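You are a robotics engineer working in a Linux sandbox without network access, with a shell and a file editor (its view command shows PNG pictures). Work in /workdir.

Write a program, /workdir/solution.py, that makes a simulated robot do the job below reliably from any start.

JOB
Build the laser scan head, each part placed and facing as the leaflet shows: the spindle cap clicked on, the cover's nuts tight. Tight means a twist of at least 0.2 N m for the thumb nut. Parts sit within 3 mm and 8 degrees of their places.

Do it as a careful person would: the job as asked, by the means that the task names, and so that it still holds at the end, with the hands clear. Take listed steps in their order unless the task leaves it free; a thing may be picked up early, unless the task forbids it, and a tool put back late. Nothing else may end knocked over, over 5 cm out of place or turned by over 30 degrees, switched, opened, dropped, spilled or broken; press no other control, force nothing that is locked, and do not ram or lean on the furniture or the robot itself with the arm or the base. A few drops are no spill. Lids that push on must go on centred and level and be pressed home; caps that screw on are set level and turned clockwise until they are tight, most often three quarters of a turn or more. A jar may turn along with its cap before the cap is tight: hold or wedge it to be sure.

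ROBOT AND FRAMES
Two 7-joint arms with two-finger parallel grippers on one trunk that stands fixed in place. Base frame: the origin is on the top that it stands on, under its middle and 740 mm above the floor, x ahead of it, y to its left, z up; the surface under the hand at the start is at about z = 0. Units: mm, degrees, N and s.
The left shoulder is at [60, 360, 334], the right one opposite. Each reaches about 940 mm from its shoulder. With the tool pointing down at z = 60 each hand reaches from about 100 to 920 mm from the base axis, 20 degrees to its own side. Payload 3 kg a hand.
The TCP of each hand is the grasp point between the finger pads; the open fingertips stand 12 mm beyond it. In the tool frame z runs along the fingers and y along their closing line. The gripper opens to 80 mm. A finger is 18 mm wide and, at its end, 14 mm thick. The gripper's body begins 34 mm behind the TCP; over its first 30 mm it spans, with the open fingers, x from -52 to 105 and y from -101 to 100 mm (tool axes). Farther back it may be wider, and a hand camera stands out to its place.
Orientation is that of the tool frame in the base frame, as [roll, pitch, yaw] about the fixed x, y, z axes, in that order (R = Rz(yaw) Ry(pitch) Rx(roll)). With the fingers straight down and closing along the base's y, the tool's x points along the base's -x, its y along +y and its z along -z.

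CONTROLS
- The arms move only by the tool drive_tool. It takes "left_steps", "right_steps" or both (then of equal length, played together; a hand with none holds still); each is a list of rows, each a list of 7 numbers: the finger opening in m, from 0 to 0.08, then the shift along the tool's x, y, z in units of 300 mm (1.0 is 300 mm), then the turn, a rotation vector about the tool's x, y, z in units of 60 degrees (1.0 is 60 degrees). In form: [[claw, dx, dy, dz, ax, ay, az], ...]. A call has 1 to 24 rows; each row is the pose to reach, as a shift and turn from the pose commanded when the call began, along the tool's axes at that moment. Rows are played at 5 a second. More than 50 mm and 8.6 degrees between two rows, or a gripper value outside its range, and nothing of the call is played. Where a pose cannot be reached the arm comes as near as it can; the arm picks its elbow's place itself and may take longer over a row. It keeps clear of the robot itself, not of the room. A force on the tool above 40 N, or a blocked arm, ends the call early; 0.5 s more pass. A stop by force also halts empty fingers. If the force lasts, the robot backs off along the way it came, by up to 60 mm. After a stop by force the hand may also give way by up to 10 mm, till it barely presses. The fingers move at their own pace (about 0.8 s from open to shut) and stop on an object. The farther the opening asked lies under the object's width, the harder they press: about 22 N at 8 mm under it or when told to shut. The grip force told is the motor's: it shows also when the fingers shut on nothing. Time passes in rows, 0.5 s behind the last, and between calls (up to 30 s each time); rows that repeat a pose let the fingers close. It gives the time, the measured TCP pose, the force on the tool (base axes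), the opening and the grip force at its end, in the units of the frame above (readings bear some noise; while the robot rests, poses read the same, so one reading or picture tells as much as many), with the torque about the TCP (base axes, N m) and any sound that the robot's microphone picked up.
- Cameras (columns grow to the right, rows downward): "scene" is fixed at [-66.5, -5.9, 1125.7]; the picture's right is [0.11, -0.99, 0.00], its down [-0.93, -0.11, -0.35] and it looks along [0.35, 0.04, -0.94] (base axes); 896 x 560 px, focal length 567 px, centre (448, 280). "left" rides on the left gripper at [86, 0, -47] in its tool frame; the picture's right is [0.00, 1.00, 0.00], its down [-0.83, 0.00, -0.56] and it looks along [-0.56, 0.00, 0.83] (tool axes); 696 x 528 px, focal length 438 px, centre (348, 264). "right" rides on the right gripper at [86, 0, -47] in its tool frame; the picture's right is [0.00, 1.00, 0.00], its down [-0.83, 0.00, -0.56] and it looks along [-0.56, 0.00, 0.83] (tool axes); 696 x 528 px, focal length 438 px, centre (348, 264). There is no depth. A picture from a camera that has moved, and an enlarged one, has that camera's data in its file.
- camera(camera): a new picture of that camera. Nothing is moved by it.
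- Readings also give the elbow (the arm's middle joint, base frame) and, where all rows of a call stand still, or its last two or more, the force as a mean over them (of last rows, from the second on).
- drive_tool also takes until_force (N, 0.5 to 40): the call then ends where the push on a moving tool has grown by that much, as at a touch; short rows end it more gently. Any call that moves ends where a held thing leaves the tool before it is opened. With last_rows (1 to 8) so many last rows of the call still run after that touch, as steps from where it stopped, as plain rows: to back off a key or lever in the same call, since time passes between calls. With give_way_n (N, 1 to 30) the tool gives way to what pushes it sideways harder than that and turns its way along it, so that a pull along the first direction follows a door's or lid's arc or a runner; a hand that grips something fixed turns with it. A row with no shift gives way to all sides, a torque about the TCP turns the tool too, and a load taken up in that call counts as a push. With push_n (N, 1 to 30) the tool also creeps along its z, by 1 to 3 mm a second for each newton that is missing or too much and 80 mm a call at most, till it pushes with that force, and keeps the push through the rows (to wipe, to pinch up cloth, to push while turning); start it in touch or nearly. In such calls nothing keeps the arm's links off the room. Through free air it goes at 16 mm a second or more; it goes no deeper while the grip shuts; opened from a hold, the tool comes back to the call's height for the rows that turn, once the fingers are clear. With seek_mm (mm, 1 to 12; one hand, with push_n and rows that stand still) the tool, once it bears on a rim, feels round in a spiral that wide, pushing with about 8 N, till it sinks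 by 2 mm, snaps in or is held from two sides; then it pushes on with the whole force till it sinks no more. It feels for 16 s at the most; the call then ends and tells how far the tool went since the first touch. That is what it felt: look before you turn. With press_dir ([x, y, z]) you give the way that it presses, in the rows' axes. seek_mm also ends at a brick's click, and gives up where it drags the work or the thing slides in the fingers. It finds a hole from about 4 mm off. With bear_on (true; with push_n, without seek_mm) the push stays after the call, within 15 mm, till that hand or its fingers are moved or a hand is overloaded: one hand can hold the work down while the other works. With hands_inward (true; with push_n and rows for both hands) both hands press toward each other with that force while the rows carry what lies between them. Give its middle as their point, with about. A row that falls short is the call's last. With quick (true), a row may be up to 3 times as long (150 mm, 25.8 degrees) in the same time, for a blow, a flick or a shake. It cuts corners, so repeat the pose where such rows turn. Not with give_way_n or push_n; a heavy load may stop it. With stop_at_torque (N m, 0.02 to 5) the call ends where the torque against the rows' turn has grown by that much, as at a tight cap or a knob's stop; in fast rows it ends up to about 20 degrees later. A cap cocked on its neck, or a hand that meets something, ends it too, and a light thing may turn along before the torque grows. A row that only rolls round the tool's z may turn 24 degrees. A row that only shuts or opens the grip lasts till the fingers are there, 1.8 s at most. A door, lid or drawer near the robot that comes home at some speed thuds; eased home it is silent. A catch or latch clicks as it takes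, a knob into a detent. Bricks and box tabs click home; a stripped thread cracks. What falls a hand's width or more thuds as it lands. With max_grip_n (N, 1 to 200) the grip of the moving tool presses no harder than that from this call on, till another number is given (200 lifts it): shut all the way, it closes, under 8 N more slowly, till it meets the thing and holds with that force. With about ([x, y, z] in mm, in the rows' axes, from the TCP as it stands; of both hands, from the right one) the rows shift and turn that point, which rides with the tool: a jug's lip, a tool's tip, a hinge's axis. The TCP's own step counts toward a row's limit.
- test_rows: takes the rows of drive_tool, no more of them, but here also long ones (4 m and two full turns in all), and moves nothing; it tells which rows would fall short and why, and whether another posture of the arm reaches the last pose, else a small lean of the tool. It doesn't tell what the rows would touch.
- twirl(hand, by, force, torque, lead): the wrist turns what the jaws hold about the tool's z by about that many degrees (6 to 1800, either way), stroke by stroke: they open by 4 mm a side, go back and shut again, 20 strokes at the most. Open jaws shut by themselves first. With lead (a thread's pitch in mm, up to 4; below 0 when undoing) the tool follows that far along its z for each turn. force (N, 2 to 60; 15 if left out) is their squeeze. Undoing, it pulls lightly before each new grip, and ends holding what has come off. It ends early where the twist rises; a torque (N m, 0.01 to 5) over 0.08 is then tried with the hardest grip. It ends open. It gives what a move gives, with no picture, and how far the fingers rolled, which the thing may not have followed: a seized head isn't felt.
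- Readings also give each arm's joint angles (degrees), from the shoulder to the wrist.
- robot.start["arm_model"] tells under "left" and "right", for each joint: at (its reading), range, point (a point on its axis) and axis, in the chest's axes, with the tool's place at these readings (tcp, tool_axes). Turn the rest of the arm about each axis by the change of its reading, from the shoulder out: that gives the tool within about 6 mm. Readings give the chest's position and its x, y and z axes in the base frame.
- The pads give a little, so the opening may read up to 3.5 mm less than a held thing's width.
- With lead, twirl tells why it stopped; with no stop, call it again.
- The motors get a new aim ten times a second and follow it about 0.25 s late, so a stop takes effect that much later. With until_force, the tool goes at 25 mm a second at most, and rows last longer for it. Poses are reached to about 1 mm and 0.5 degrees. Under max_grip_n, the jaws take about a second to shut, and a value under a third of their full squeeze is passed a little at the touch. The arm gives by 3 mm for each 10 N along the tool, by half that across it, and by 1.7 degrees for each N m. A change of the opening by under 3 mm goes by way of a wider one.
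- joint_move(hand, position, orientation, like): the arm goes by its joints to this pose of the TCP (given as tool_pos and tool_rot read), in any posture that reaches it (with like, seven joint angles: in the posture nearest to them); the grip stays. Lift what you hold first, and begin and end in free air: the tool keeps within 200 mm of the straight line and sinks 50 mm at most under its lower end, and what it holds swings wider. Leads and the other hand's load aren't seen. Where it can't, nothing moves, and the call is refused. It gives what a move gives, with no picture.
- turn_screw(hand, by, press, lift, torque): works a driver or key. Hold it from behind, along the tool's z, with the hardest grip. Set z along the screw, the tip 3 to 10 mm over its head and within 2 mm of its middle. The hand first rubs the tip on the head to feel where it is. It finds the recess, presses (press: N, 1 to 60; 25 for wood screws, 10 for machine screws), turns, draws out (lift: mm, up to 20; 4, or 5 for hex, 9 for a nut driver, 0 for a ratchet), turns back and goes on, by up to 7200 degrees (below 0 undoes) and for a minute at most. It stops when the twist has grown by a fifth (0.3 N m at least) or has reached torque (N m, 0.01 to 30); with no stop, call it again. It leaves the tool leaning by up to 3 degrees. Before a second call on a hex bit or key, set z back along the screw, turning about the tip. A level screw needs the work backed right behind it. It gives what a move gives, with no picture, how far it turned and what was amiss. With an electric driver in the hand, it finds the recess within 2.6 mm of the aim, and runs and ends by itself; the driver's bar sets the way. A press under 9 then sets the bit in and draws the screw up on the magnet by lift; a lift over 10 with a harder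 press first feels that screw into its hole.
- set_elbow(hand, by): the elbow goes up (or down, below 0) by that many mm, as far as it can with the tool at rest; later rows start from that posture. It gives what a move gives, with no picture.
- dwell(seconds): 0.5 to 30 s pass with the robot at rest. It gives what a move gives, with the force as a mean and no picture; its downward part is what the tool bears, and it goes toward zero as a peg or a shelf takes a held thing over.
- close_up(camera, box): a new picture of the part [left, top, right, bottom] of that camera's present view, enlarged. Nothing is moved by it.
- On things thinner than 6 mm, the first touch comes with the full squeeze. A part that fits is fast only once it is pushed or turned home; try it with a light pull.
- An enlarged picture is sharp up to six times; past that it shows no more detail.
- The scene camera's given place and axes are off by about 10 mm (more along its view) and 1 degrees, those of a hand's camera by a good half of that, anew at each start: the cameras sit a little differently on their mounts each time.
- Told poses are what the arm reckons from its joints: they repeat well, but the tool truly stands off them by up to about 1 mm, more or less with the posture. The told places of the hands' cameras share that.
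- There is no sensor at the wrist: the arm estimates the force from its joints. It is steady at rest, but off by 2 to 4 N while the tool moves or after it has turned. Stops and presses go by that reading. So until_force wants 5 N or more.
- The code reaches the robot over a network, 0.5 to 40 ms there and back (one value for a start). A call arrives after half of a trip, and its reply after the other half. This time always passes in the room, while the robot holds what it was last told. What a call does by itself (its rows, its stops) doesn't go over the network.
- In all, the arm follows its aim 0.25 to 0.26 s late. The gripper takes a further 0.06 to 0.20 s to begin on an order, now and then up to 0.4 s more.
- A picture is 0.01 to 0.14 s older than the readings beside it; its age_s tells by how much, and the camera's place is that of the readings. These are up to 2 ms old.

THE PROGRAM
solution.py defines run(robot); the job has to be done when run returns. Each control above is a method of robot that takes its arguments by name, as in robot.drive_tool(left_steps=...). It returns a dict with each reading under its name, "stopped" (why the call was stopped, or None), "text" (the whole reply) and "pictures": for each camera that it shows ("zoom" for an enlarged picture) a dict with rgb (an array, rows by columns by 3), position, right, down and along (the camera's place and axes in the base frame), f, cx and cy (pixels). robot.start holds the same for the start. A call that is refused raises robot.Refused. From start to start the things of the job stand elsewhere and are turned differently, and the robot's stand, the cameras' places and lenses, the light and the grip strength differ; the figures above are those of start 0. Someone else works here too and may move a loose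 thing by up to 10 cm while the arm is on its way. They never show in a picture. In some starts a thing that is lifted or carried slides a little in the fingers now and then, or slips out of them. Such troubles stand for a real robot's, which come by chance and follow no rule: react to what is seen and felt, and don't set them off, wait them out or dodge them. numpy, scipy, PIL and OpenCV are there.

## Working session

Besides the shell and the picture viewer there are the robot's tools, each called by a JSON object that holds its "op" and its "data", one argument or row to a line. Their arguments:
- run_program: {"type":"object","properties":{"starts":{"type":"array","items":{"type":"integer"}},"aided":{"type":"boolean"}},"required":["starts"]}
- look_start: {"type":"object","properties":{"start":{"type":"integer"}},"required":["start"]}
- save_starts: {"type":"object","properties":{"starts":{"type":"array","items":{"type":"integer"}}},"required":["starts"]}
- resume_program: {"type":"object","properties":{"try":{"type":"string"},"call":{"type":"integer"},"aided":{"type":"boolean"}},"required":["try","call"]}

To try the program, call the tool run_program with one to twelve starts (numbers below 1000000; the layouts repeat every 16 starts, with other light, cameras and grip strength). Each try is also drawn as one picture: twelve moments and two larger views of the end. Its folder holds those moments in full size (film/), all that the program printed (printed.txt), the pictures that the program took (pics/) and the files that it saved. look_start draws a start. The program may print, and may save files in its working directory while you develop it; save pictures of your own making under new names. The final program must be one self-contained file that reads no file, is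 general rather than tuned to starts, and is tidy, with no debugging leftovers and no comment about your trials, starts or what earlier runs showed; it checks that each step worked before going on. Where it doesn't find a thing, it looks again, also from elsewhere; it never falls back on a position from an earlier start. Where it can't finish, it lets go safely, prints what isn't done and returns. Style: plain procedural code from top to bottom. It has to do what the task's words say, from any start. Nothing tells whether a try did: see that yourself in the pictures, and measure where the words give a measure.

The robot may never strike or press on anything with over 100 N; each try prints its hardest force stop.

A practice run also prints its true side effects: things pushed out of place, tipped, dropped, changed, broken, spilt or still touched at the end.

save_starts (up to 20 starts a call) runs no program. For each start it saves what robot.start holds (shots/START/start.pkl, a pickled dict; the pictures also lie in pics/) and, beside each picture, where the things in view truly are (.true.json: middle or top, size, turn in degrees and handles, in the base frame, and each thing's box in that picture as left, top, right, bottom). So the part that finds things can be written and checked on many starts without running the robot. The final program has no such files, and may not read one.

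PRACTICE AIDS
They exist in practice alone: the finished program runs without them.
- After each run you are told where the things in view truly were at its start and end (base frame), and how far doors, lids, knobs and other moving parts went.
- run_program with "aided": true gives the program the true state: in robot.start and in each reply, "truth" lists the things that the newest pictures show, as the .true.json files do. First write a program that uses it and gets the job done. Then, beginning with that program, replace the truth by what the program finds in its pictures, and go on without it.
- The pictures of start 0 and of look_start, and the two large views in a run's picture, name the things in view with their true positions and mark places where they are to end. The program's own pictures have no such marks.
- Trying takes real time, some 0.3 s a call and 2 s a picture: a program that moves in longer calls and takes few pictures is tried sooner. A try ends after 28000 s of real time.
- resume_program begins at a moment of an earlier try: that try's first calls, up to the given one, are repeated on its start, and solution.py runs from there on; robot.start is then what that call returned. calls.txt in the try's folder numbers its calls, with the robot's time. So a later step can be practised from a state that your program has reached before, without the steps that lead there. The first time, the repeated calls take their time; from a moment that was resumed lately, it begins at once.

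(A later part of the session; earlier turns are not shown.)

```bash
cd /workdir && ls -la . src dev runs shots view | head -150
```

```text
.:
total 80
drwxr-xr-x  9 agent agent  4096 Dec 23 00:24 .
drwxr-xr-x 22 root  root   4096 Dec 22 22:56 ..
drwxr-xr-x  2 agent agent  4096 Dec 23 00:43 dev
drwxr-xr-x  2 agent agent  4096 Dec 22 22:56 pics
drwxr-xr-x  9 agent agent  4096 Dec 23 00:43 runs
drwxr-xr-x 16 agent agent  4096 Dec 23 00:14 shots
-rw-r--r--  1 agent agent 34196 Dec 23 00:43 solution.py
drwxr-xr-x  2 agent agent  4096 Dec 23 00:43 src
drwxr-xr-x  3 agent agent  4096 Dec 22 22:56 start0
-rw-r--r--  1 agent agent   648 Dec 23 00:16 tools_montage.py
drwxr-xr-x  2 agent agent  4096 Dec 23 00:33 view

dev:
total 56
drwxr-xr-x 2 agent agent 4096 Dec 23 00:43 .
drwxr-xr-x 9 agent agent 4096 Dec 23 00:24 ..
-rw-r--r-- 1 agent agent 3366 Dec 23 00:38 devlib.py
-rw-r--r-- 1 agent agent 4490 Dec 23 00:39 dims.py
-rw-r--r-- 1 agent agent 1146 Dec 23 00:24 kin0.py
-rw-r--r-- 1 agent agent 1410 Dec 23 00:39 mounts.pkl
-rw-r--r-- 1 agent agent 4097 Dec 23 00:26 plan0.py
-rw-r--r-- 1 agent agent 1681 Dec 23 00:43 survey_run.py
-rw-r--r-- 1 agent agent 1094 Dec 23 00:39 t1.py
-rw-r--r-- 1 agent agent 1245 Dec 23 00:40 t2.py
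-rw-r--r-- 1 agent agent 1703 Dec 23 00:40 t3.py
-rw-r--r-- 1 agent agent 1635 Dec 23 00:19 xlib.py

runs:
total 36
drwxr-xr-x 9 agent agent 4096 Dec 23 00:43 .
drwxr-xr-x 9 agent agent 4096 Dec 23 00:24 ..
drwxr-xr-x 3 agent agent 4096 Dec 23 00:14 002_start1
drwxr-xr-x 4 agent agent 4096 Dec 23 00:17 003_start2
drwxr-xr-x 4 agent agent 4096 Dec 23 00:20 004_start4
drwxr-xr-x 4 agent agent 4096 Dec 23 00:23 005_start8
drwxr-xr-x 4 agent agent 4096 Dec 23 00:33 006_start7
drwxr-xr-x 4 agent agent 4096 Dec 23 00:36 007_start1
drwxr-xr-x 4 agent agent 4096 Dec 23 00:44 008_start8

shots:
total 64
drwxr-xr-x 16 agent agent 4096 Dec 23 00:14 .
drwxr-xr-x  9 agent agent 4096 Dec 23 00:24 ..
drwxr-xr-x  3 agent agent 4096 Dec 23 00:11 0
drwxr-xr-x  3 agent agent 4096 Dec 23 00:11 1
drwxr-xr-x  3 agent agent 4096 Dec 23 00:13 11
drwxr-xr-x  3 agent agent 4096 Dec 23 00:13 12
drwxr-xr-x  3 agent agent 4096 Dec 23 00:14 13
drwxr-xr-x  3 agent agent 4096 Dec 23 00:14 14
drwxr-xr-x  3 agent agent 4096 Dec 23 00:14 15
drwxr-xr-x  3 agent agent 4096 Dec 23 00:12 2
drwxr-xr-x  3 agent agent 4096 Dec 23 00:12 3
drwxr-xr-x  3 agent agent 4096 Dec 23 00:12 4
drwxr-xr-x  3 agent agent 4096 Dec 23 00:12 5
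drwxr-xr-x  3 agent agent 4096 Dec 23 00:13 7
drwxr-xr-x  3 agent agent 4096 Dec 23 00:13 8
drwxr-xr-x  3 agent agent 4096 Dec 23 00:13 9

src:
total 56
drwxr-xr-x 2 agent agent 4096 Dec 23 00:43 .
drwxr-xr-x 9 agent agent 4096 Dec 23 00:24 ..
-rw-r--r-- 1 agent agent 1978 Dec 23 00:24 00_head.py
-rw-r--r-- 1 agent agent 3742 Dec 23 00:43 10_shapes.py
-rw-r--r-- 1 agent agent 4389 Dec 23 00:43 15_things.py
-rw-r--r-- 1 agent agent 4830 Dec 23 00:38 20_edges.py
-rw-r--r-- 1 agent agent 5895 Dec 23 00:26 30_arm.py
-rw-r--r-- 1 agent agent 9565 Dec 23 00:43 40_motion.py
-rw-r--r-- 1 agent agent 2116 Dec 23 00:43 45_views.py

view:
total 23764
drwxr-xr-x 2 agent agent    4096 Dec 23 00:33 .
drwxr-xr-x 9 agent agent    4096 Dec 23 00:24 ..
-rw-r--r-- 1 agent agent  217544 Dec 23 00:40 a.png
-rw-r--r-- 1 agent agent 1803552 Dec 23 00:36 b.png
-rw-r--r-- 1 agent agent 4133296 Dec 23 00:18 leaf.png
-rw-r--r-- 1 agent agent 3863815 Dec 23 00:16 m1.png
-rw-r--r-- 1 agent agent 4132121 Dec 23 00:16 m2.png
-rw-r--r-- 1 agent agent 1423312 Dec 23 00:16 m3.png
-rw-r--r-- 1 agent agent 3543530 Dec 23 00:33 p0.png
-rw-r--r-- 1 agent agent 3295345 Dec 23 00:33 p1.png
-rw-r--r-- 1 agent agent 1891212 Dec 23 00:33 p2.png
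```

```bash
cd /workdir && cat src/00_head.py src/10_shapes.py src/15_things.py src/20_edges.py
```

```text
"""Builds the laser scan head with two arms, guided by the hand cameras.

Lengths are in mm and angles in degrees. A pose is a 4x4 matrix; where nothing else is said, it is
given in the robot's base frame.
"""
import cv2
import numpy as np
from scipy.spatial import ConvexHull, cKDTree
from scipy.spatial.transform import Rotation

HANDS = ("left", "right")


# ---------------------------------------------------------------- poses

def pose(position=(0, 0, 0), rotation=None):
    matrix = np.eye(4)
    matrix[:3, 3] = position
    if rotation is not None:
        matrix[:3, :3] = rotation
    return matrix


def shift(x=0.0, y=0.0, z=0.0):
    return pose((x, y, z))


def turn(x=0.0, y=0.0, z=0.0):
    """The pose that turns about this rotation vector."""
    return pose(rotation=cv2.Rodrigues(np.radians([float(x), float(y), float(z)]))[0])


def inverse(matrix):
    return pose(-matrix[:3, :3].T @ matrix[:3, 3], matrix[:3, :3].T)


def apply(matrix, points):
    return np.asarray(points) @ matrix[:3, :3].T + matrix[:3, 3]


def turn_vector(matrix):
    return Rotation.from_matrix(matrix[:3, :3]).as_rotvec(degrees=True)


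def gap(a, b):
    """How far two poses lie apart: (mm, degrees)."""
    return np.linalg.norm(a[:3, 3] - b[:3, 3]), np.linalg.norm(turn_vector(inverse(a) @ b))


def blend(a, b, share):
    between = inverse(a) @ b
    return a @ shift(*between[:3, 3] * share) @ turn(*turn_vector(between) * share)


def yaw_of(matrix):
    return np.degrees(np.arctan2(matrix[1, 0], matrix[0, 0]))


def tilt_of(matrix):
    return np.degrees(np.arccos(np.clip(matrix[2, 2], -1, 1)))


def downward(position, yaw, lean=0.0):
    """A tool pose with the fingers down and its x toward yaw; a lean above 0 raises the camera's side."""
    return shift(*position) @ turn(z=yaw) @ turn(x=180) @ turn(y=lean)


def unit(vectors):
    vectors = np.asarray(vectors, float)
    return vectors / np.maximum(np.linalg.norm(vectors, axis=-1, keepdims=True), 1e-12)

# ---------------------------------------------------------------- shapes

BLACK, WHITE, RED, BRASS, GREY, MIRROR = range(6)


def box(x, y, z):
    return np.array([(a, b, c) for a in x for b in y for c in z], float)


def ring(radius, count=24, start=0.0):
    angles = np.radians(start + np.arange(count) * 360 / count)
    return radius * np.c_[np.cos(angles), np.sin(angles)]


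def prism(outline, levels, axis=2):
    """Corners of an outline that is drawn out along an axis; the outline lies in the two other axes."""
    return np.vstack([np.insert(np.array(outline, float), axis, level, 1) for level in levels])


def build(solids, spacing=2.0):
    """A model of a thing from convex solids (corners, colour): planes, points on edges, points on faces."""
    planes, starts, edges, skin = [], [], [], []
    for corners, colour in solids:
        hull = ConvexHull(corners)
        starts.append(sum(map(len, planes)))
        planes.append(np.unique(hull.equations.round(5) + 0.0, axis=0))
        for face, (simplex, neighbours) in enumerate(zip(hull.simplices, hull.neighbors)):
            normal = hull.equations[face, :3]
            a, b, c = corners[simplex]
            count = np.linalg.norm(np.cross(b - a, c - a)) / 2 / (1.6 * spacing) ** 2
            for k in range(int(count + (face * 0.618) % 1)):
                u, v = (0.5 + (k + face) * 0.7549) % 1, (0.5 + (k + face) * 0.5698) % 1
                u, v = (1 - u, 1 - v) if u + v > 1 else (u, v)
                skin.append((*(a + u * (b - a) + v * (c - a)), *normal, colour))
            for k, other in enumerate(neighbours):
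                beside = hull.equations[other, :3]
                a, b = corners[np.delete(simplex, k)]
                length = np.linalg.norm(b - a)
                if other > face and normal @ beside < 0.9999 and length > 0.6:
                    count = max(1, round(length / spacing))
                    for share in (np.arange(count) + 0.5) / count:
                        edges.append((*(a + share * (b - a)), *(b - a) / length, *normal, *beside, length / count, colour))
    edges, skin = np.array(edges), np.array(skin)
    corners = np.vstack([c for c, _ in solids])
    return {"planes": np.vstack(planes), "starts": np.array(starts), "corners": corners,
            "points": edges[:, :3], "tangents": edges[:, 3:6], "faces": edges[:, 6:12].reshape(-1, 2, 3),
            "lengths": edges[:, 12], "colours": edges[:, 13].astype(int),
            "skin": skin[:, :3], "skin normals": skin[:, 3:6], "skin colours": skin[:, 6].astype(int),
            "middle": (corners.min(0) + corners.max(0)) / 2, "radius": np.linalg.norm(np.ptp(corners, axis=0)) / 2}


def hidden(model, points, eye):
    """Which points the model hides from the eye; all in the model's frame."""
    rays = unit(eye - points).astype(np.float32)
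    planes = model["planes"].astype(np.float32)
    outside = points.astype(np.float32) @ planes[:, :3].T + planes[:, 3] + 0.02
    rate = rays @ planes[:, :3].T
    with np.errstate(divide="ignore", invalid="ignore"):
        reach = -outside / rate
    enter = np.maximum.reduceat(np.where(rate < 0, reach, 0), model["starts"], 1)
    leave = np.minimum.reduceat(np.where(rate >= 0, reach, 1e6), model["starts"], 1)
    return (leave > np.maximum(enter, 0)).any(1)


def shown_edges(model, eye):
    """Indices of the edge points that the eye sees: sharp edges, and blunt ones where they are the outline."""
    facing = np.einsum("nk,nfk->nf", unit(eye - model["points"]), model["faces"]) > 0.0
    sharp = (model["faces"][:, 0] * model["faces"][:, 1]).sum(1) < 0.8
    shown = np.flatnonzero((facing.sum(1) == 1) | (sharp & facing.all(1)))
    return shown[~hidden(model, model["points"][shown], eye)]

# ---------------------------------------------------------------- the things of the job

PLATE_TOP, RIM_TOP, HUB_TOP, SPINDLE_TOP, POST_TOP, STUD_TOP = 14, 22, 32, 57, 62, 72
POLYGON_HEIGHT, COVER_THICKNESS, STUD_X = 14, 4, 128
SPINDLE = (80, -36)

# Middle of each pocket on the chassis and half the footprint of its part. Parts face along the chassis' x.
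POCKETS = {"laser module": (-88, 50, 20, 13), "corner mirror": (90, 50, 13, 13), "collimator lens": (-32, 50, 7, 16),
           "slit plate": (6, 50, 7, 16), "beam shaper": (44, 50, 7, 16), "scan lens": (12, -36, 8, 28),
           "sloped mirror": (-42, -36, 11, 25), "beam sensor": (-94, -50, 9, 11)}


def block(half_x, half_y, height):
    return box((-half_x, half_x), (-half_y, half_y), (1, height))


def pocket_walls(x, y, half_x, half_y):
    section = [(0.4, PLATE_TOP), (0.4, RIM_TOP - 1.3), (1.6, RIM_TOP), (4.4, RIM_TOP), (4.4, PLATE_TOP)]
    signs = [(1, 1), (-1, 1), (-1, -1), (1, -1)]
    return [(np.array([(x + a * (half_x + out), y + b * (half_y + out), z) for a, b in pair for out, z in section]), GREY)
            for pair in zip(signs, signs[1:] + signs[:1])]


def chassis_solids():
    solids = [(box((-139.7, 139.7), (-84.7, 84.7), (2.8, PLATE_TOP)), WHITE)]
    for pocket in POCKETS.values():
        solids += pocket_walls(*pocket)
    for x in (-STUD_X, STUD_X):
        solids += [(prism(ring(5.5, 6, 30) + (x, y), (PLATE_TOP, POST_TOP)), BRASS) for y in (-73, 0, 73)]
        solids.append((np.vstack([prism(ring(2.9, 12) + (x, 0), (POST_TOP, STUD_TOP - 1.5)),
                                  prism(ring(2, 12) + (x, 0), (STUD_TOP,))]), WHITE))
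    return solids + [(prism(ring(17.9) + SPINDLE, (PLATE_TOP, 27.8)), BLACK),
                     (prism(ring(11) + SPINDLE, (27.8, HUB_TOP)), BLACK),
                     (np.vstack([prism(ring(4, 12) + SPINDLE, (HUB_TOP, 51)), prism(ring(1.5, 12) + SPINDLE, (SPINDLE_TOP,))]), WHITE)]


def part_solids():
    arch = [(-16, 1), (16, 1)] + [(16 * np.cos(a), 25 + 16 * np.sin(a)) for a in np.linspace(0, np.pi, 13)]
    lens = [(side * (8 - 5 * y * y), 28 * y) for side in (-1, 1) for y in np.linspace(-1, 1, 11)]
    slope = [(x + out, 25 - x + out) for x in (-9.2, 9.2) for out in (0, 0.6)]
    return {
        "laser module": [(block(20, 13, 37), BLACK), (prism(ring(8) + (0, 25), (20, 29.6), 0), BRASS),
                         (prism([(-10, 15.7), (10, 15.7), (0, 33.7)], (-13.1, -13), 1), WHITE)]
        + [(box((x - 0.9, x + 0.9), (-13, 13), (37, 41)), BLACK) for x in -17 + 6.6 * np.arange(6)],
        "corner mirror": [(block(13, 13, 12), WHITE), (prism([(13, 13), (-13, 13), (13, -13)], (12, 40)), BLACK),
                          (apply(turn(z=45), box((-0.8, 0), (-15, 15), (13, 37))), MIRROR)],
        "collimator lens": [(prism(arch, (-7, 7), 0), BLACK), (prism(ring(11.1) + (0, 25), (-7.1, 7.1), 0), WHITE)],
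        "slit plate": [(block(7, 16, 42), WHITE), (box((-7.1, 7.1), (-8.1, 8.1), (23.3, 26.6)), BLACK)],
        "beam shaper": [(block(7, 16, 36), RED), (box((-7.3, 7.3), (-11, 11), (20.1, 30.2)), WHITE)],
        "polygon mirror": [(prism(ring(27, 6, 30), (0, POLYGON_HEIGHT)), MIRROR),
                           (prism(ring(4.35, 16), (-0.1, POLYGON_HEIGHT + 0.1)), BLACK)],
        "spindle cap": [(prism(ring(10), (0, 14)), RED), (prism(ring(4.3, 16), (-0.1, 0)), BLACK)],
        "scan lens": [(block(8, 28, 14), RED), (prism(lens, (14, 35)), WHITE)],
        "sloped mirror": [(prism([(-11, 1), (11, 1), (11, 14), (-11, 36)], (-25, 25), 1), BLACK),
                          (prism(slope, (-23, 23), 1), MIRROR)],
        "beam sensor": [(block(9, 11, 32), WHITE), (prism(ring(6) + (0, 24), (9, 14.6), 0), BLACK)],
        "clear cover": [(box((-39.3, 39.3), (-7.3, 7.3), (COVER_THICKNESS, 23.5)), BLACK)]
        + [(prism(ring(radius, 16) + (x, 0), (COVER_THICKNESS - 0.1, COVER_THICKNESS + lift)), colour)
           for x in (-STUD_X, STUD_X) for radius, lift, colour in ((7.3, 0, BLACK), (3.8, 0.1, MIRROR))],
        "thumb nut": [(prism(ring(13.3), (6, 18)), BLACK), (prism(ring(9.5), (0, 6)), BRASS),
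                      (prism(ring(3.3, 16), (-0.1, 18.1)), BLACK)]}


MODELS = {kind: build(solids) for kind, solids in part_solids().items()}
MODELS["chassis"] = build(chassis_solids(), 3.0)
MODELS["leaflet"] = build([(prism([(-96, 2), (-92, 0), (42, 263), (38, 265)], (-210, 210), 0), WHITE)], 8.0)

# ---------------------------------------------------------------- fitting models to the edges in pictures

def project(view, points):
    """Pixels of points that are given in the camera's frame."""
    return points[..., :2] / np.maximum(points[..., 2:], 1.0) * view["f"] + view["centre"]


def sample(image, pixels):
    flat = pixels.reshape(len(pixels), -1, 2).astype(np.float32)
    values = cv2.remap(image, flat, None, cv2.INTER_LINEAR, borderMode=cv2.BORDER_REPLICATE)
    return values.reshape(*pixels.shape[:-1], *image.shape[2:])


def edge_points(view, model, placed, screens=()):
    """The model's edge points that show in the view, with their pixels and normals there.

    placed is the model's pose in the camera's frame; screens are (model, pose) of things that may hide it.
    """
    shown = shown_edges(model, inverse(placed)[:3, 3])
    points = apply(placed, model["points"][shown])
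    pixels = project(view, points)
    height, width = view["image"].shape[:2]
    keep = (points[:, 2] > 20) & (pixels > 3).all(1) & (pixels < (width - 4, height - 4)).all(1)
    for screen, where in screens:
        if keep.any():
            back = inverse(where)
            keep[keep] = ~hidden(screen, apply(back, points[keep]), back[:3, 3])
    along = project(view, points + 0.1 * model["tangents"][shown] @ placed[:3, :3].T) - pixels
    keep &= np.linalg.norm(along, axis=1) > 0.02 * view["f"] / points[:, 2]
    along = unit(along[keep])
    return shown[keep], pixels[keep], np.c_[-along[:, 1], along[:, 0]]


def edges_across(view, pixels, normals, reach):
    """Up to three edges that cross each normal: their offsets from the pixel and their strengths (0 to 1)."""
    offsets = np.arange(-int(reach) - 3, int(reach) + 3.1, 0.5)
    along = np.c_[normals[:, 1], -normals[:, 0]]
    line = pixels[:, None] + offsets[:, None] * normals[:, None]
    profile = sum(sample(view["image"], line + side * along[:, None]) for side in (-1.5, 0, 1.5)) / 3
    step = np.linalg.norm(profile[:, 4:] - profile[:, :-4], axis=2)
    level = np.linalg.norm(profile[:, 2:-2], axis=2)
    before, here, after = step[:, :-2], step[:, 1:-1], step[:, 2:]
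    contrast = np.where((here > before) & (here >= after), here / (view["noise"] + 0.04 * level[:, 1:-1]), 0)
    best = np.argsort(-contrast, 1)[:, :3]
    before, here, after, contrast = (np.take_along_axis(a, best, 1) for a in (before, here, after, contrast))
    fine = 0.25 * (after - before) / np.maximum(2 * here - before - after, 1e-3)
    return offsets[3:-3][best] + np.clip(fine, -0.25, 0.25), contrast ** 2 / (contrast ** 2 + 4) * (contrast > 0.8)


def fit(model, views, place, spread, reaches, screens=None):
    """Finds the numbers for which place(numbers, view), a pose in the view's camera, lays the model on the edges.

    spread tells how far from zero each number may be expected, reaches how far to search (mm) in each round.
    Returns the numbers, the share of the edge points that lie on an edge, and the numbers' uncertainty.
    """
    spread = np.array(spread, float)
    numbers = np.zeros(len(spread))
    for reach in reaches:
        found = []
        for view in views:
            placed = place(numbers, view)
            shown, pixels, normals = edge_points(view, model, placed, screens(view) if screens else ())
            if len(shown) > 3:
                points = model["points"][shown]
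                scale = view["f"] / np.median(apply(placed, points)[:, 2])
                width = np.clip(reach * scale, 1.5, 40)
                slopes = [((project(view, apply(place(numbers + nudge, view), points)) - pixels) * normals).sum(1) * 100
                          for nudge in np.eye(len(spread)) / 100]
                found.append((np.array(slopes).T, *edges_across(view, pixels, normals, width), np.full(len(shown), width)))
        if not found:
            return numbers, 0.0, spread
        slopes, offsets, strengths, widths = (np.concatenate(column) for column in zip(*found))
        change = np.zeros(len(spread))
        for share in (0.6, 0.45, 0.35, 0.3, 0.3):
            misses = offsets - (slopes @ change)[:, None]
            blur = np.maximum(share * widths, 0.6)
            belief = strengths * np.exp(-0.5 * (misses / blur[:, None]) ** 2)
            weights = belief / (belief.sum(1, keepdims=True) + 0.15) / blur[:, None] ** 2 / 4
            firmness = slopes.T @ (slopes * weights.sum(1)[:, None]) + np.diag(spread ** -2.0)
            change += np.linalg.solve(firmness, slopes.T @ (weights * misses).sum(1) - (numbers + change) / spread ** 2)
        numbers = numbers + change
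    near = np.abs(offsets - (slopes @ change)[:, None]) < np.maximum(1.0, 0.5 * widths[:, None])
    return numbers, float(np.minimum(1, 2 * (strengths * near).max(1)).mean()), np.sqrt(np.diag(np.linalg.inv(firmness)))
```

```bash
cd /workdir && cat src/30_arm.py src/40_motion.py src/45_views.py dev/survey_run.py
```

```text
# ---------------------------------------------------------------- the arms' kinematics

# Balls that cover each link of an arm that stands straight up: link, x, y, z from the shoulder, radius.
ARM_BALLS = np.array([
    (0, 0, 0, -153, 60), (0, 0, -30, -75, 60), (0, 0, -70, 0, 62),
    (1, 0, 70, 0, 62), (1, 0, 30, 77, 60), (1, 0, 0, 147, 60),
    (2, 0, 0, 227, 60), (2, 40, 25, 277, 60), (2, 82, 55, 316, 58),
    (3, 82, -55, 316, 58), (3, 40, -25, 357, 60), (3, 0, 0, 412, 60),
    (4, 0, 0, 467, 60), (4, 0, 40, 527, 50), (4, 0, 80, 587, 36), (4, 0, 88, 647, 38), (4, 0, 80, 700, 50),
    (5, 0, 0, 700, 52), (5, -88, 0, 677, 50), (5, -88, 0, 732, 50),
    (6, -88, 0, 777, 48), (6, -33, 0, 787, 32), (6, -25, 0, 825, 18), (6, 7, 0, 848, 24),
    (6, -88, -74, 812, 32), (6, -88, 74, 812, 32), (6, -88, 0, 820, 36),
    (6, -88, -76, 848, 30), (6, -88, -38, 845, 32), (6, -88, 38, 845, 32), (6, -88, 76, 848, 30),
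    (6, -88, -30, 895, 22), (6, -88, 30, 895, 22)], float)
BALL_LINK = ARM_BALLS[:, 0].astype(int)
BALL_RADIUS = ARM_BALLS[:, 4]
FOOT_BALLS = np.array([(0, 0, -270, 74), (0, 0, -215, 62), (-80, 0, -285, 80), (0, 45, -315, 45), (0, -45, -315, 45)], float)


def read_arm(start, hand):
    model = start["arm_model"][hand]
    chest = pose(start["chest position"], np.array(start["chest axes"]).T)
    tool = pose(model["tcp"], Rotation.from_matrix(np.array(model["tool_axes"]).T).as_matrix())
    arm = {"at": np.array(model["at"]), "range": np.array(model["range"]), "tool": chest @ tool,
           "points": apply(chest, model["point"]), "axes": unit(np.array(model["axis"]) @ chest[:3, :3].T)}
    upright = link_motions(arm, np.zeros(7))[0]
    arm["tool"] = upright[6] @ arm["tool"]
    arm["points"] = np.array([apply(m, p) for m, p in zip(upright, arm["points"])])
    arm["axes"] = np.array([m[:3, :3] @ a for m, a in zip(upright, arm["axes"])])
    arm["at"] = np.zeros(7)
    arm["shoulder"] = arm["points"][1]
    arm["foot"] = FOOT_BALLS + [*arm["shoulder"], 0]
    return arm


def link_motions(arm, joints):
    """For rows of joint angles: how each of the seven links has moved from where the model has it."""
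    angles = np.radians(np.atleast_2d(joints) - arm["at"])
    motion = np.tile(np.eye(4), (len(angles), 1, 1))
    motions = []
    for point, axis, angle in zip(arm["points"], arm["axes"], angles.T):
        cross = np.cross(np.eye(3), axis)
        step = np.tile(np.eye(4), (len(angles), 1, 1))
        step[:, :3, :3] += np.sin(angle)[:, None, None] * cross + (1 - np.cos(angle))[:, None, None] * (cross @ cross)
        step[:, :3, 3] = point - step[:, :3, :3] @ point
        motion = motion @ step
        motions.append(motion)
    return np.stack(motions, 1)


def tool_poses(arm, joints):
    return link_motions(arm, joints)[:, 6] @ arm["tool"]


def ball_centres(arm, joints):
    motions = link_motions(arm, joints)[:, BALL_LINK]
    return np.einsum("nbij,bj->nbi", motions[..., :3, :3], ARM_BALLS[:, 1:4] + arm["shoulder"]) + motions[..., :3, 3]


def solve_joints(arm, targets, seeds, rounds=30):
    """Joint angles near the seeds that put the tool at the targets, and which of them got there."""
    joints = np.array(np.atleast_2d(seeds), float)
    low, high = arm["range"][:, 0] + 3, arm["range"][:, 1] - 3
    ease = np.array([1.0, 1.0, 0.5, 1.0, 0.5, 1.0, 1.0])
    targets = np.broadcast_to(targets, (len(joints), 4, 4))
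    for _ in range(rounds):
        motions = link_motions(arm, joints)
        tool = motions[:, 6] @ arm["tool"]
        twist = Rotation.from_matrix(targets[:, :3, :3] @ tool[:, :3, :3].transpose(0, 2, 1)).as_rotvec()
        error = np.hstack([targets[:, :3, 3] - tool[:, :3, 3], 300 * twist])
        miss = np.linalg.norm(error, axis=1)
        if miss.max() < 0.3:
            break
        axes = np.einsum("njab,jb->nja", motions[..., :3, :3], arm["axes"])
        points = np.einsum("njab,jb->nja", motions[..., :3, :3], arm["points"]) + motions[..., :3, 3]
        jacobian = np.concatenate([np.cross(axes, tool[:, None, :3, 3] - points), 300 * axes], 2)
        pull = np.einsum("nja,na->nj", jacobian, error)
        free = ease * ~(((joints <= low) & (pull < 0)) | ((joints >= high) & (pull > 0)))
        jacobian = jacobian * free[..., None]
        normal = jacobian.transpose(0, 2, 1) @ jacobian + 60 * np.eye(6)
        step = np.degrees(free * (jacobian @ np.linalg.solve(normal, error[..., None]))[..., 0])
        step /= np.maximum(1, np.abs(step).max(1, keepdims=True) / 25)
        joints = np.clip(joints + step, low, high)
    return joints, miss < 1.0


def postures(arm, target):
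    """Joint angles that put the tool at the target, from plain ones to ones with a twisted wrist."""
    away = target[:3, 3] - 200 * target[:3, 2] - arm["shoulder"]
    bearing = np.degrees(np.arctan2(away[1], away[0]))
    reach = np.clip(np.hypot(away[0], away[1]), 250, 800)
    bend = [np.interp(reach, (250, 500, 800), column) for column in ((-10, 15, 70), (160, 130, 40), (25, 35, 65))]
    sense = arm["axes"][0, 2]
    seeds = []
    for wrist in (0, 45, -45, 90, -90, 135, -135):
        for elbow in (0, 45, -45):
            roll = (yaw_of(target) - 180 - bearing) * -sense - wrist
            for lap in (-360, 0, 360):
                last = (roll + 225) % 360 - 225 + lap
                if arm["range"][6, 0] - 50 < last < arm["range"][6, 1] + 50:
                    seeds.append((bearing * sense - elbow, bend[0], elbow, bend[1], wrist, bend[2], last))
    joints, reached = solve_joints(arm, target, seeds)
    return joints[reached]


def strain(arm, joints):
    """How awkward postures are: twisted, or near a joint's end."""
    joints = np.atleast_2d(joints)
    room = np.minimum(joints - arm["range"][:, 0], arm["range"][:, 1] - joints)
    return (np.abs(joints[:, 2]) / 60) ** 2 + (np.abs(joints[:, 4]) / 70) ** 2 + (np.maximum(0, 1 - room / 14) ** 2).sum(1) * 4

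# ---------------------------------------------------------------- moving the arms

POLE_BALLS = np.array([(0, 0, 25, 55), (60, 0, 75, 34), (20, 0, 80, 38), (-60, 0, 80, 45)]
                      + [(27 - 0.22 * z, 0, z, 26) for z in range(120, 900, 40)], float)
PARKED = np.array([0, -42, 0, 122, 0, 100, 0], float)


def other(hand):
    return HANDS[1 - HANDS.index(hand)]


def call(cell, control, **arguments):
    """Calls a control of the robot and keeps its readings."""
    reply = getattr(cell["robot"], control)(**arguments)
    if "left_tool_pos" in reply:
        cell["readings"] = reply
    return reply


def tool_pose(cell, hand):
    readings = cell["readings"]
    return pose(readings[hand + "_tool_pos"], Rotation.from_euler("xyz", readings[hand + "_tool_rot"], degrees=True).as_matrix())


def joints_now(cell, hand):
    return np.array(cell["readings"][hand + "_joint angles"], float)


def grip_width(cell, hand):
    return cell["readings"][hand + "_grip_width"]


def arm_clearance(cell, hand, joints):
    """For rows of joint angles: the arm's least distance from the robot, the walls and the leaflet."""
    arm, twin = cell["arms"][hand], cell["arms"][other(hand)]
    centres = ball_centres(arm, joints)
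    outer, inner, moving = BALL_LINK >= 4, BALL_LINK <= 1, BALL_LINK >= 2
    least = (np.linalg.norm(centres[:, outer, None] - centres[:, None, inner], axis=3)
             - BALL_RADIUS[outer, None] - BALL_RADIUS[inner]).min((1, 2))
    centres, radii = centres[:, moving], BALL_RADIUS[moving]
    own = np.vstack([arm["foot"], twin["foot"], POLE_BALLS])
    beside = np.c_[ball_centres(twin, joints_now(cell, other(hand)))[0], BALL_RADIUS + 15]
    for balls in (own, beside):
        least = np.minimum(least, (np.linalg.norm(centres[:, :, None] - balls[:, :3], axis=3)
                                   - radii[:, None] - balls[:, 3]).min((1, 2)))
    for wall in cell["walls"]:
        least = np.minimum(least, (centres @ wall[:3] + wall[3] - radii).min(1))
    return np.minimum(least, (cell["leaflet space"].query(centres, distance_upper_bound=200)[0] - radii).min(1))


def way_clearance(cell, hand, joints, obstacles):
    """The same for an arm on its way, with the things on the bench and with what the hand holds."""
    arm = cell["arms"][hand]
    centres, radii = ball_centres(arm, joints)[:, BALL_LINK >= 4], BALL_RADIUS[BALL_LINK >= 4]
    least = np.minimum(arm_clearance(cell, hand, joints), (centres[..., 2] - radii).min(1))
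    least = np.minimum(least, (obstacles.query(centres, distance_upper_bound=150)[0] - radii).min(1))
    if cell["held"][hand]:
        name, hold = cell["held"][hand]
        tools = tool_poses(arm, joints)
        load = apply(hold, outline_points(name))
        load = np.einsum("nij,pj->npi", tools[:, :3, :3], load) + tools[:, None, :3, 3]
        least = np.minimum(least, np.minimum(load_clearance(cell, hand, load, joints), load[..., 2].min(1)))
        least = np.minimum(least, obstacles.query(load, distance_upper_bound=100)[0].min(1))
    return least


def load_clearance(cell, hand, load, joints):
    """The least distance of each row of a load's points from the robot, the walls and the leaflet."""
    arm, twin = cell["arms"][hand], cell["arms"][other(hand)]
    inner = BALL_LINK <= 1
    least = (np.linalg.norm(load[:, :, None] - ball_centres(arm, joints)[:, None, inner], axis=3) - BALL_RADIUS[inner]).min((1, 2))
    balls = np.vstack([arm["foot"], twin["foot"], POLE_BALLS, np.c_[ball_centres(twin, joints_now(cell, other(hand)))[0], BALL_RADIUS]])
    least = np.minimum(least, (np.linalg.norm(load[:, :, None] - balls[:, :3], axis=3) - balls[:, 3]).min((1, 2)))
    for wall in cell["walls"]:
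        least = np.minimum(least, (load @ wall[:3] + wall[3]).min(1))
    return np.minimum(least, cell["leaflet space"].query(load, distance_upper_bound=100)[0].min(1))


def way_is_free(cell, hand, start, end, obstacles):
    """Whether the joints can run evenly from start to end; near its ends the way may be as tight as they are."""
    count = int(np.abs(end - start)[:6].max() / 2 + abs(end - start)[6] / 5) + 3
    clearance = way_clearance(cell, hand, np.linspace(start, end, count), obstacles)
    steps = np.arange(count)
    wanted = np.minimum(18, np.minimum(clearance[0] + np.maximum(steps - 6, 0), clearance[-1] + np.maximum(steps[::-1] - 6, 0)) - 3)
    return bool((clearance >= wanted).all())


def ways(cell, hand, goal):
    """Free ways to the goal posture as lists of postures, the most direct first."""
    arm, start = cell["arms"][hand], joints_now(cell, hand)
    obstacles = cKDTree(obstacle_points(cell))
    verdicts = {}

    def free(a, b):
        key = (a.tobytes(), b.tobytes())
        if key not in verdicts:
            verdicts[key] = way_is_free(cell, hand, a, b, obstacles)
        return verdicts[key]

    def aside(joints):
        tool = tool_poses(arm, joints)[0]
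        outward = unit([*(tool[:2, 3] - arm["shoulder"][:2]), 0])
        moves = [(0, 0, 50), (0, 0, 130), 70 * outward + (0, 0, 30), 150 * outward + (0, 0, 80), (0, 0, 130) - 90 * outward]
        found, reached = solve_joints(arm, np.array([shift(*move) @ tool for move in moves]), np.tile(joints, (len(moves), 1)))
        return list(found[reached])

    middle = (start + goal) / 2
    hubs = [np.array([first, second, 0, fourth, 0, 180 + second - fourth, roll])
            for first in (middle[0], 25) for second, fourth in ((-12, 138), (-30, 130)) for roll in (middle[6], start[6], goal[6])]
    leaving, arriving = [[]] + [[j] for j in aside(start)], [[]] + [[j] for j in aside(goal)]
    options = [[start, *a, *hub, *b, goal] for a in leaving for b in arriving for hub in [[]] + [[h] for h in hubs]]
    options.sort(key=lambda way: (np.abs(np.diff(way, axis=0)) * (1, 1, 1, 1, 0.6, 0.6, 0.3)).max(1).sum() + 25 * len(way))
    return (way for way in options if all(free(a, b) for a, b in zip(way, way[1:])))


def short_legs(arm, start, end):
    """Splits an even run of the joints into legs on each of which the tool keeps near a straight line."""
    path = tool_poses(arm, np.linspace(start, end, 13))[:, :3, 3]
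    bow = np.linalg.norm(path - np.linspace(path[0], path[-1], 13), axis=1).max()
    if bow < 90 and path[:, 2].min() > min(path[0, 2], path[-1, 2]) - 25:
        return [end]
    return short_legs(arm, start, (start + end) / 2) + short_legs(arm, (start + end) / 2, end)


def travel(cell, hand, goal, target=None):
    """Takes the arm to a posture by its joints. Tells whether it got there without a stop."""
    arm = cell["arms"][hand]
    refused = 0
    while refused < 6:
        way = next((way for k, way in enumerate(ways(cell, hand, goal)) if k >= refused), None)
        if way is None:
            return False
        legs = [leg for a, b in zip(way, way[1:]) for leg in short_legs(arm, a, b)]
        try:
            for leg in legs:
                aim = target if target is not None and leg is legs[-1] else tool_poses(arm, leg)[0]
                angles = Rotation.from_matrix(aim[:3, :3]).as_euler("xyz", degrees=True)
                if call(cell, "joint_move", hand=hand, position=aim[:3, 3].tolist(), orientation=angles.tolist(),
                        like=leg.tolist())["stopped"]:
                    return False
            return True
        except cell["robot"].Refused:
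            refused += 1
    return False


def choose_posture(cell, hand, targets, margin=12):
    """The best posture at the first target from which the tool can go on through the others: (cost, joints) or None."""
    arm = cell["arms"][hand]
    first = joints = postures(arm, targets[0])
    if not len(first):
        return None
    costs, clearance = strain(arm, joints), arm_clearance(cell, hand, joints)
    for target in targets[1:]:
        moved, reached = solve_joints(arm, target, joints)
        costs = np.maximum(costs, strain(arm, moved)) + np.where(reached, (np.abs(moved - joints).max(1) / 40) ** 2, np.inf)
        clearance, joints = np.minimum(clearance, arm_clearance(cell, hand, moved)), moved
    costs = costs + np.where(clearance > margin, (np.maximum(0, 45 - clearance) / 15) ** 2, np.inf)
    costs = costs + np.abs(first - joints_now(cell, hand)).max(1) / 600
    return (costs.min(), first[costs.argmin()]) if np.isfinite(costs.min()) else None


def reach(cell, hand, target):
    """Takes the tool to a pose in free air."""
    choice = choose_posture(cell, hand, [target])
    return choice is not None and travel(cell, hand, choice[1], target)


def park(cell, hand):
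    if np.abs(joints_now(cell, hand) - PARKED)[:4].max() > 12:
        travel(cell, hand, np.r_[PARKED[:6], np.clip(joints_now(cell, hand)[6], -120, 60)])


def rows_to(cell, hand, target, stride):
    move = inverse(tool_pose(cell, hand)) @ target
    count = int(max(np.linalg.norm(move[:3, 3]) / stride, np.linalg.norm(turn_vector(move)) / 7)) + 1
    count = min(count, 24)
    return [[cell["opening"][hand] / 1000, *(move[:3, 3] * k / count / 300).tolist(), *(turn_vector(move) * k / count / 60).tolist()]
            for k in range(1, count + 1)]


def glide(cell, hand, target, stride=25, **options):
    """Moves the tool along a straight line, by stride mm a row."""
    return call(cell, "drive_tool", **{hand + "_steps": rows_to(cell, hand, target, stride)}, **options)


def set_fingers(cell, hand, opening, **options):
    cell["opening"][hand] = float(np.clip(opening, 0, 80))
    return call(cell, "drive_tool", **{hand + "_steps": [[cell["opening"][hand] / 1000, 0, 0, 0, 0, 0, 0]]}, **options)

# ---------------------------------------------------------------- pictures

LENS = np.array([85.7, 0, -47.7])
SIGHT = np.array([-0.5616, 0, 0.8274])


def camera_offset(start, hand):
    """How far the told place of a hand's camera lies off that of its tool, beyond the mount's own measure."""
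    tool = pose(start[hand + "_tool_pos"], Rotation.from_euler("xyz", start[hand + "_tool_rot"], degrees=True).as_matrix())
    return np.array(start["pictures"][hand]["position"]) - apply(tool, LENS)


def make_view(cell, hand, picture):
    axes = Rotation.from_matrix(np.array([picture["right"], picture["down"], picture["along"]]).T).as_matrix()
    told = pose(np.array(picture["position"]) - cell["offsets"][hand], axes)
    image = cv2.GaussianBlur(picture["rgb"].astype(np.float32), (0, 0), 0.6)
    grain = np.median(np.linalg.norm(image[::3, 2::3][:, :200] - image[::3, :-2:3][:, :200], axis=2))
    return {"hand": hand, "told": told, "camera": told @ cell["mounts"][hand], "image": image, "f": picture["f"],
            "centre": np.array([picture["cx"], picture["cy"]]) - 0.5, "noise": 1.0 + 0.6 * grain,
            "tool": tool_pose(cell, hand), "width": grip_width(cell, hand),
            "joints": {side: joints_now(cell, side) for side in HANDS}}


def take_view(cell, hand):
    return make_view(cell, hand, call(cell, "camera", camera=hand)["pictures"][hand])


def take_sharp_view(cell, hand):
    """A view of twice the sharpness, put together from four enlarged quarters."""
    height, width = cell["picture size"][hand]
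    quarters = [[call(cell, "close_up", camera=hand, box=[x, y, x + width // 2, y + height // 2])["pictures"]["zoom"]
                 for x in (0, width // 2)] for y in (0, height // 2)]
    return make_view(cell, hand, dict(quarters[0][0], rgb=np.vstack([np.hstack([q["rgb"] for q in row]) for row in quarters])))


def looking_at(point, yaw, distance, lean=0.0):
    """The tool pose whose camera has the point in the middle of its picture."""
    tool = downward((0, 0, 0), yaw, lean)
    return shift(*(np.asarray(point) - apply(tool, LENS + distance * SIGHT))) @ tool

def obstacle_points(cell): return np.array([(x,y,60) for x in range(60,700,20) for y in range(-600,700,20)],float)
def run(robot):
    import pickle
    start=robot.start
    cell=dict(robot=robot,readings=start,arms={h:read_arm(start,h) for h in HANDS},held={h:None for h in HANDS},opening={h:80. for h in HANDS},
      offsets={h:camera_offset(start,h) for h in HANDS},mounts={h:np.eye(4) for h in HANDS},walls=[np.array([0,1,0,490.]),np.array([-1,0,0,750.])])
    cell['picture size']={h:start['pictures'][h]['rgb'].shape[:2] for h in HANDS}
    cell['leaflet space']=cKDTree([(x,y,z) for x,z in [(480+s*130,s*270) for s in np.linspace(0,1,15)]+[(x,270) for x in range(610,780,20)] for y in range(-400,400,20)])
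    rows={h+'_steps':rows_to(cell,h,shift(z=400-tool_pose(cell,h)[2,3])@tool_pose(cell,h),40) for h in HANDS}
    n=max(map(len,rows.values())); call(cell,'drive_tool',**{k:v+[v[-1]]*(n-len(v)) for k,v in rows.items()})
    out=[]; truth={}
    oc=call
    def keep(hand,T):
        ok=reach(cell,hand,T); print(hand,np.round(T[:3,3]),ok,joints_now(cell,hand),cell['readings']['t'])
        if ok:
            v=take_sharp_view(cell,hand); v['image']=np.clip(v['image']+.5,0,255).astype(np.uint8); out.append(v)
    park(cell,'left')
    keep('right',looking_at((430,-300,0),165,480,15))
    keep('right',looking_at((270,-260,0),0,480,15))
    park(cell,'right')
    keep('left',looking_at((440,0,0),180,480,15))
    keep('left',looking_at((420,380,0),180,480,15))
    keep('left',looking_at((260,380,0),0,480,15))
    keep('left',looking_at((240,40,0),-20,480,15))
    pickle.dump(dict(views=out,truth=start.get('truth'),arms=cell['arms']),open('survey.pkl','wb'))
```

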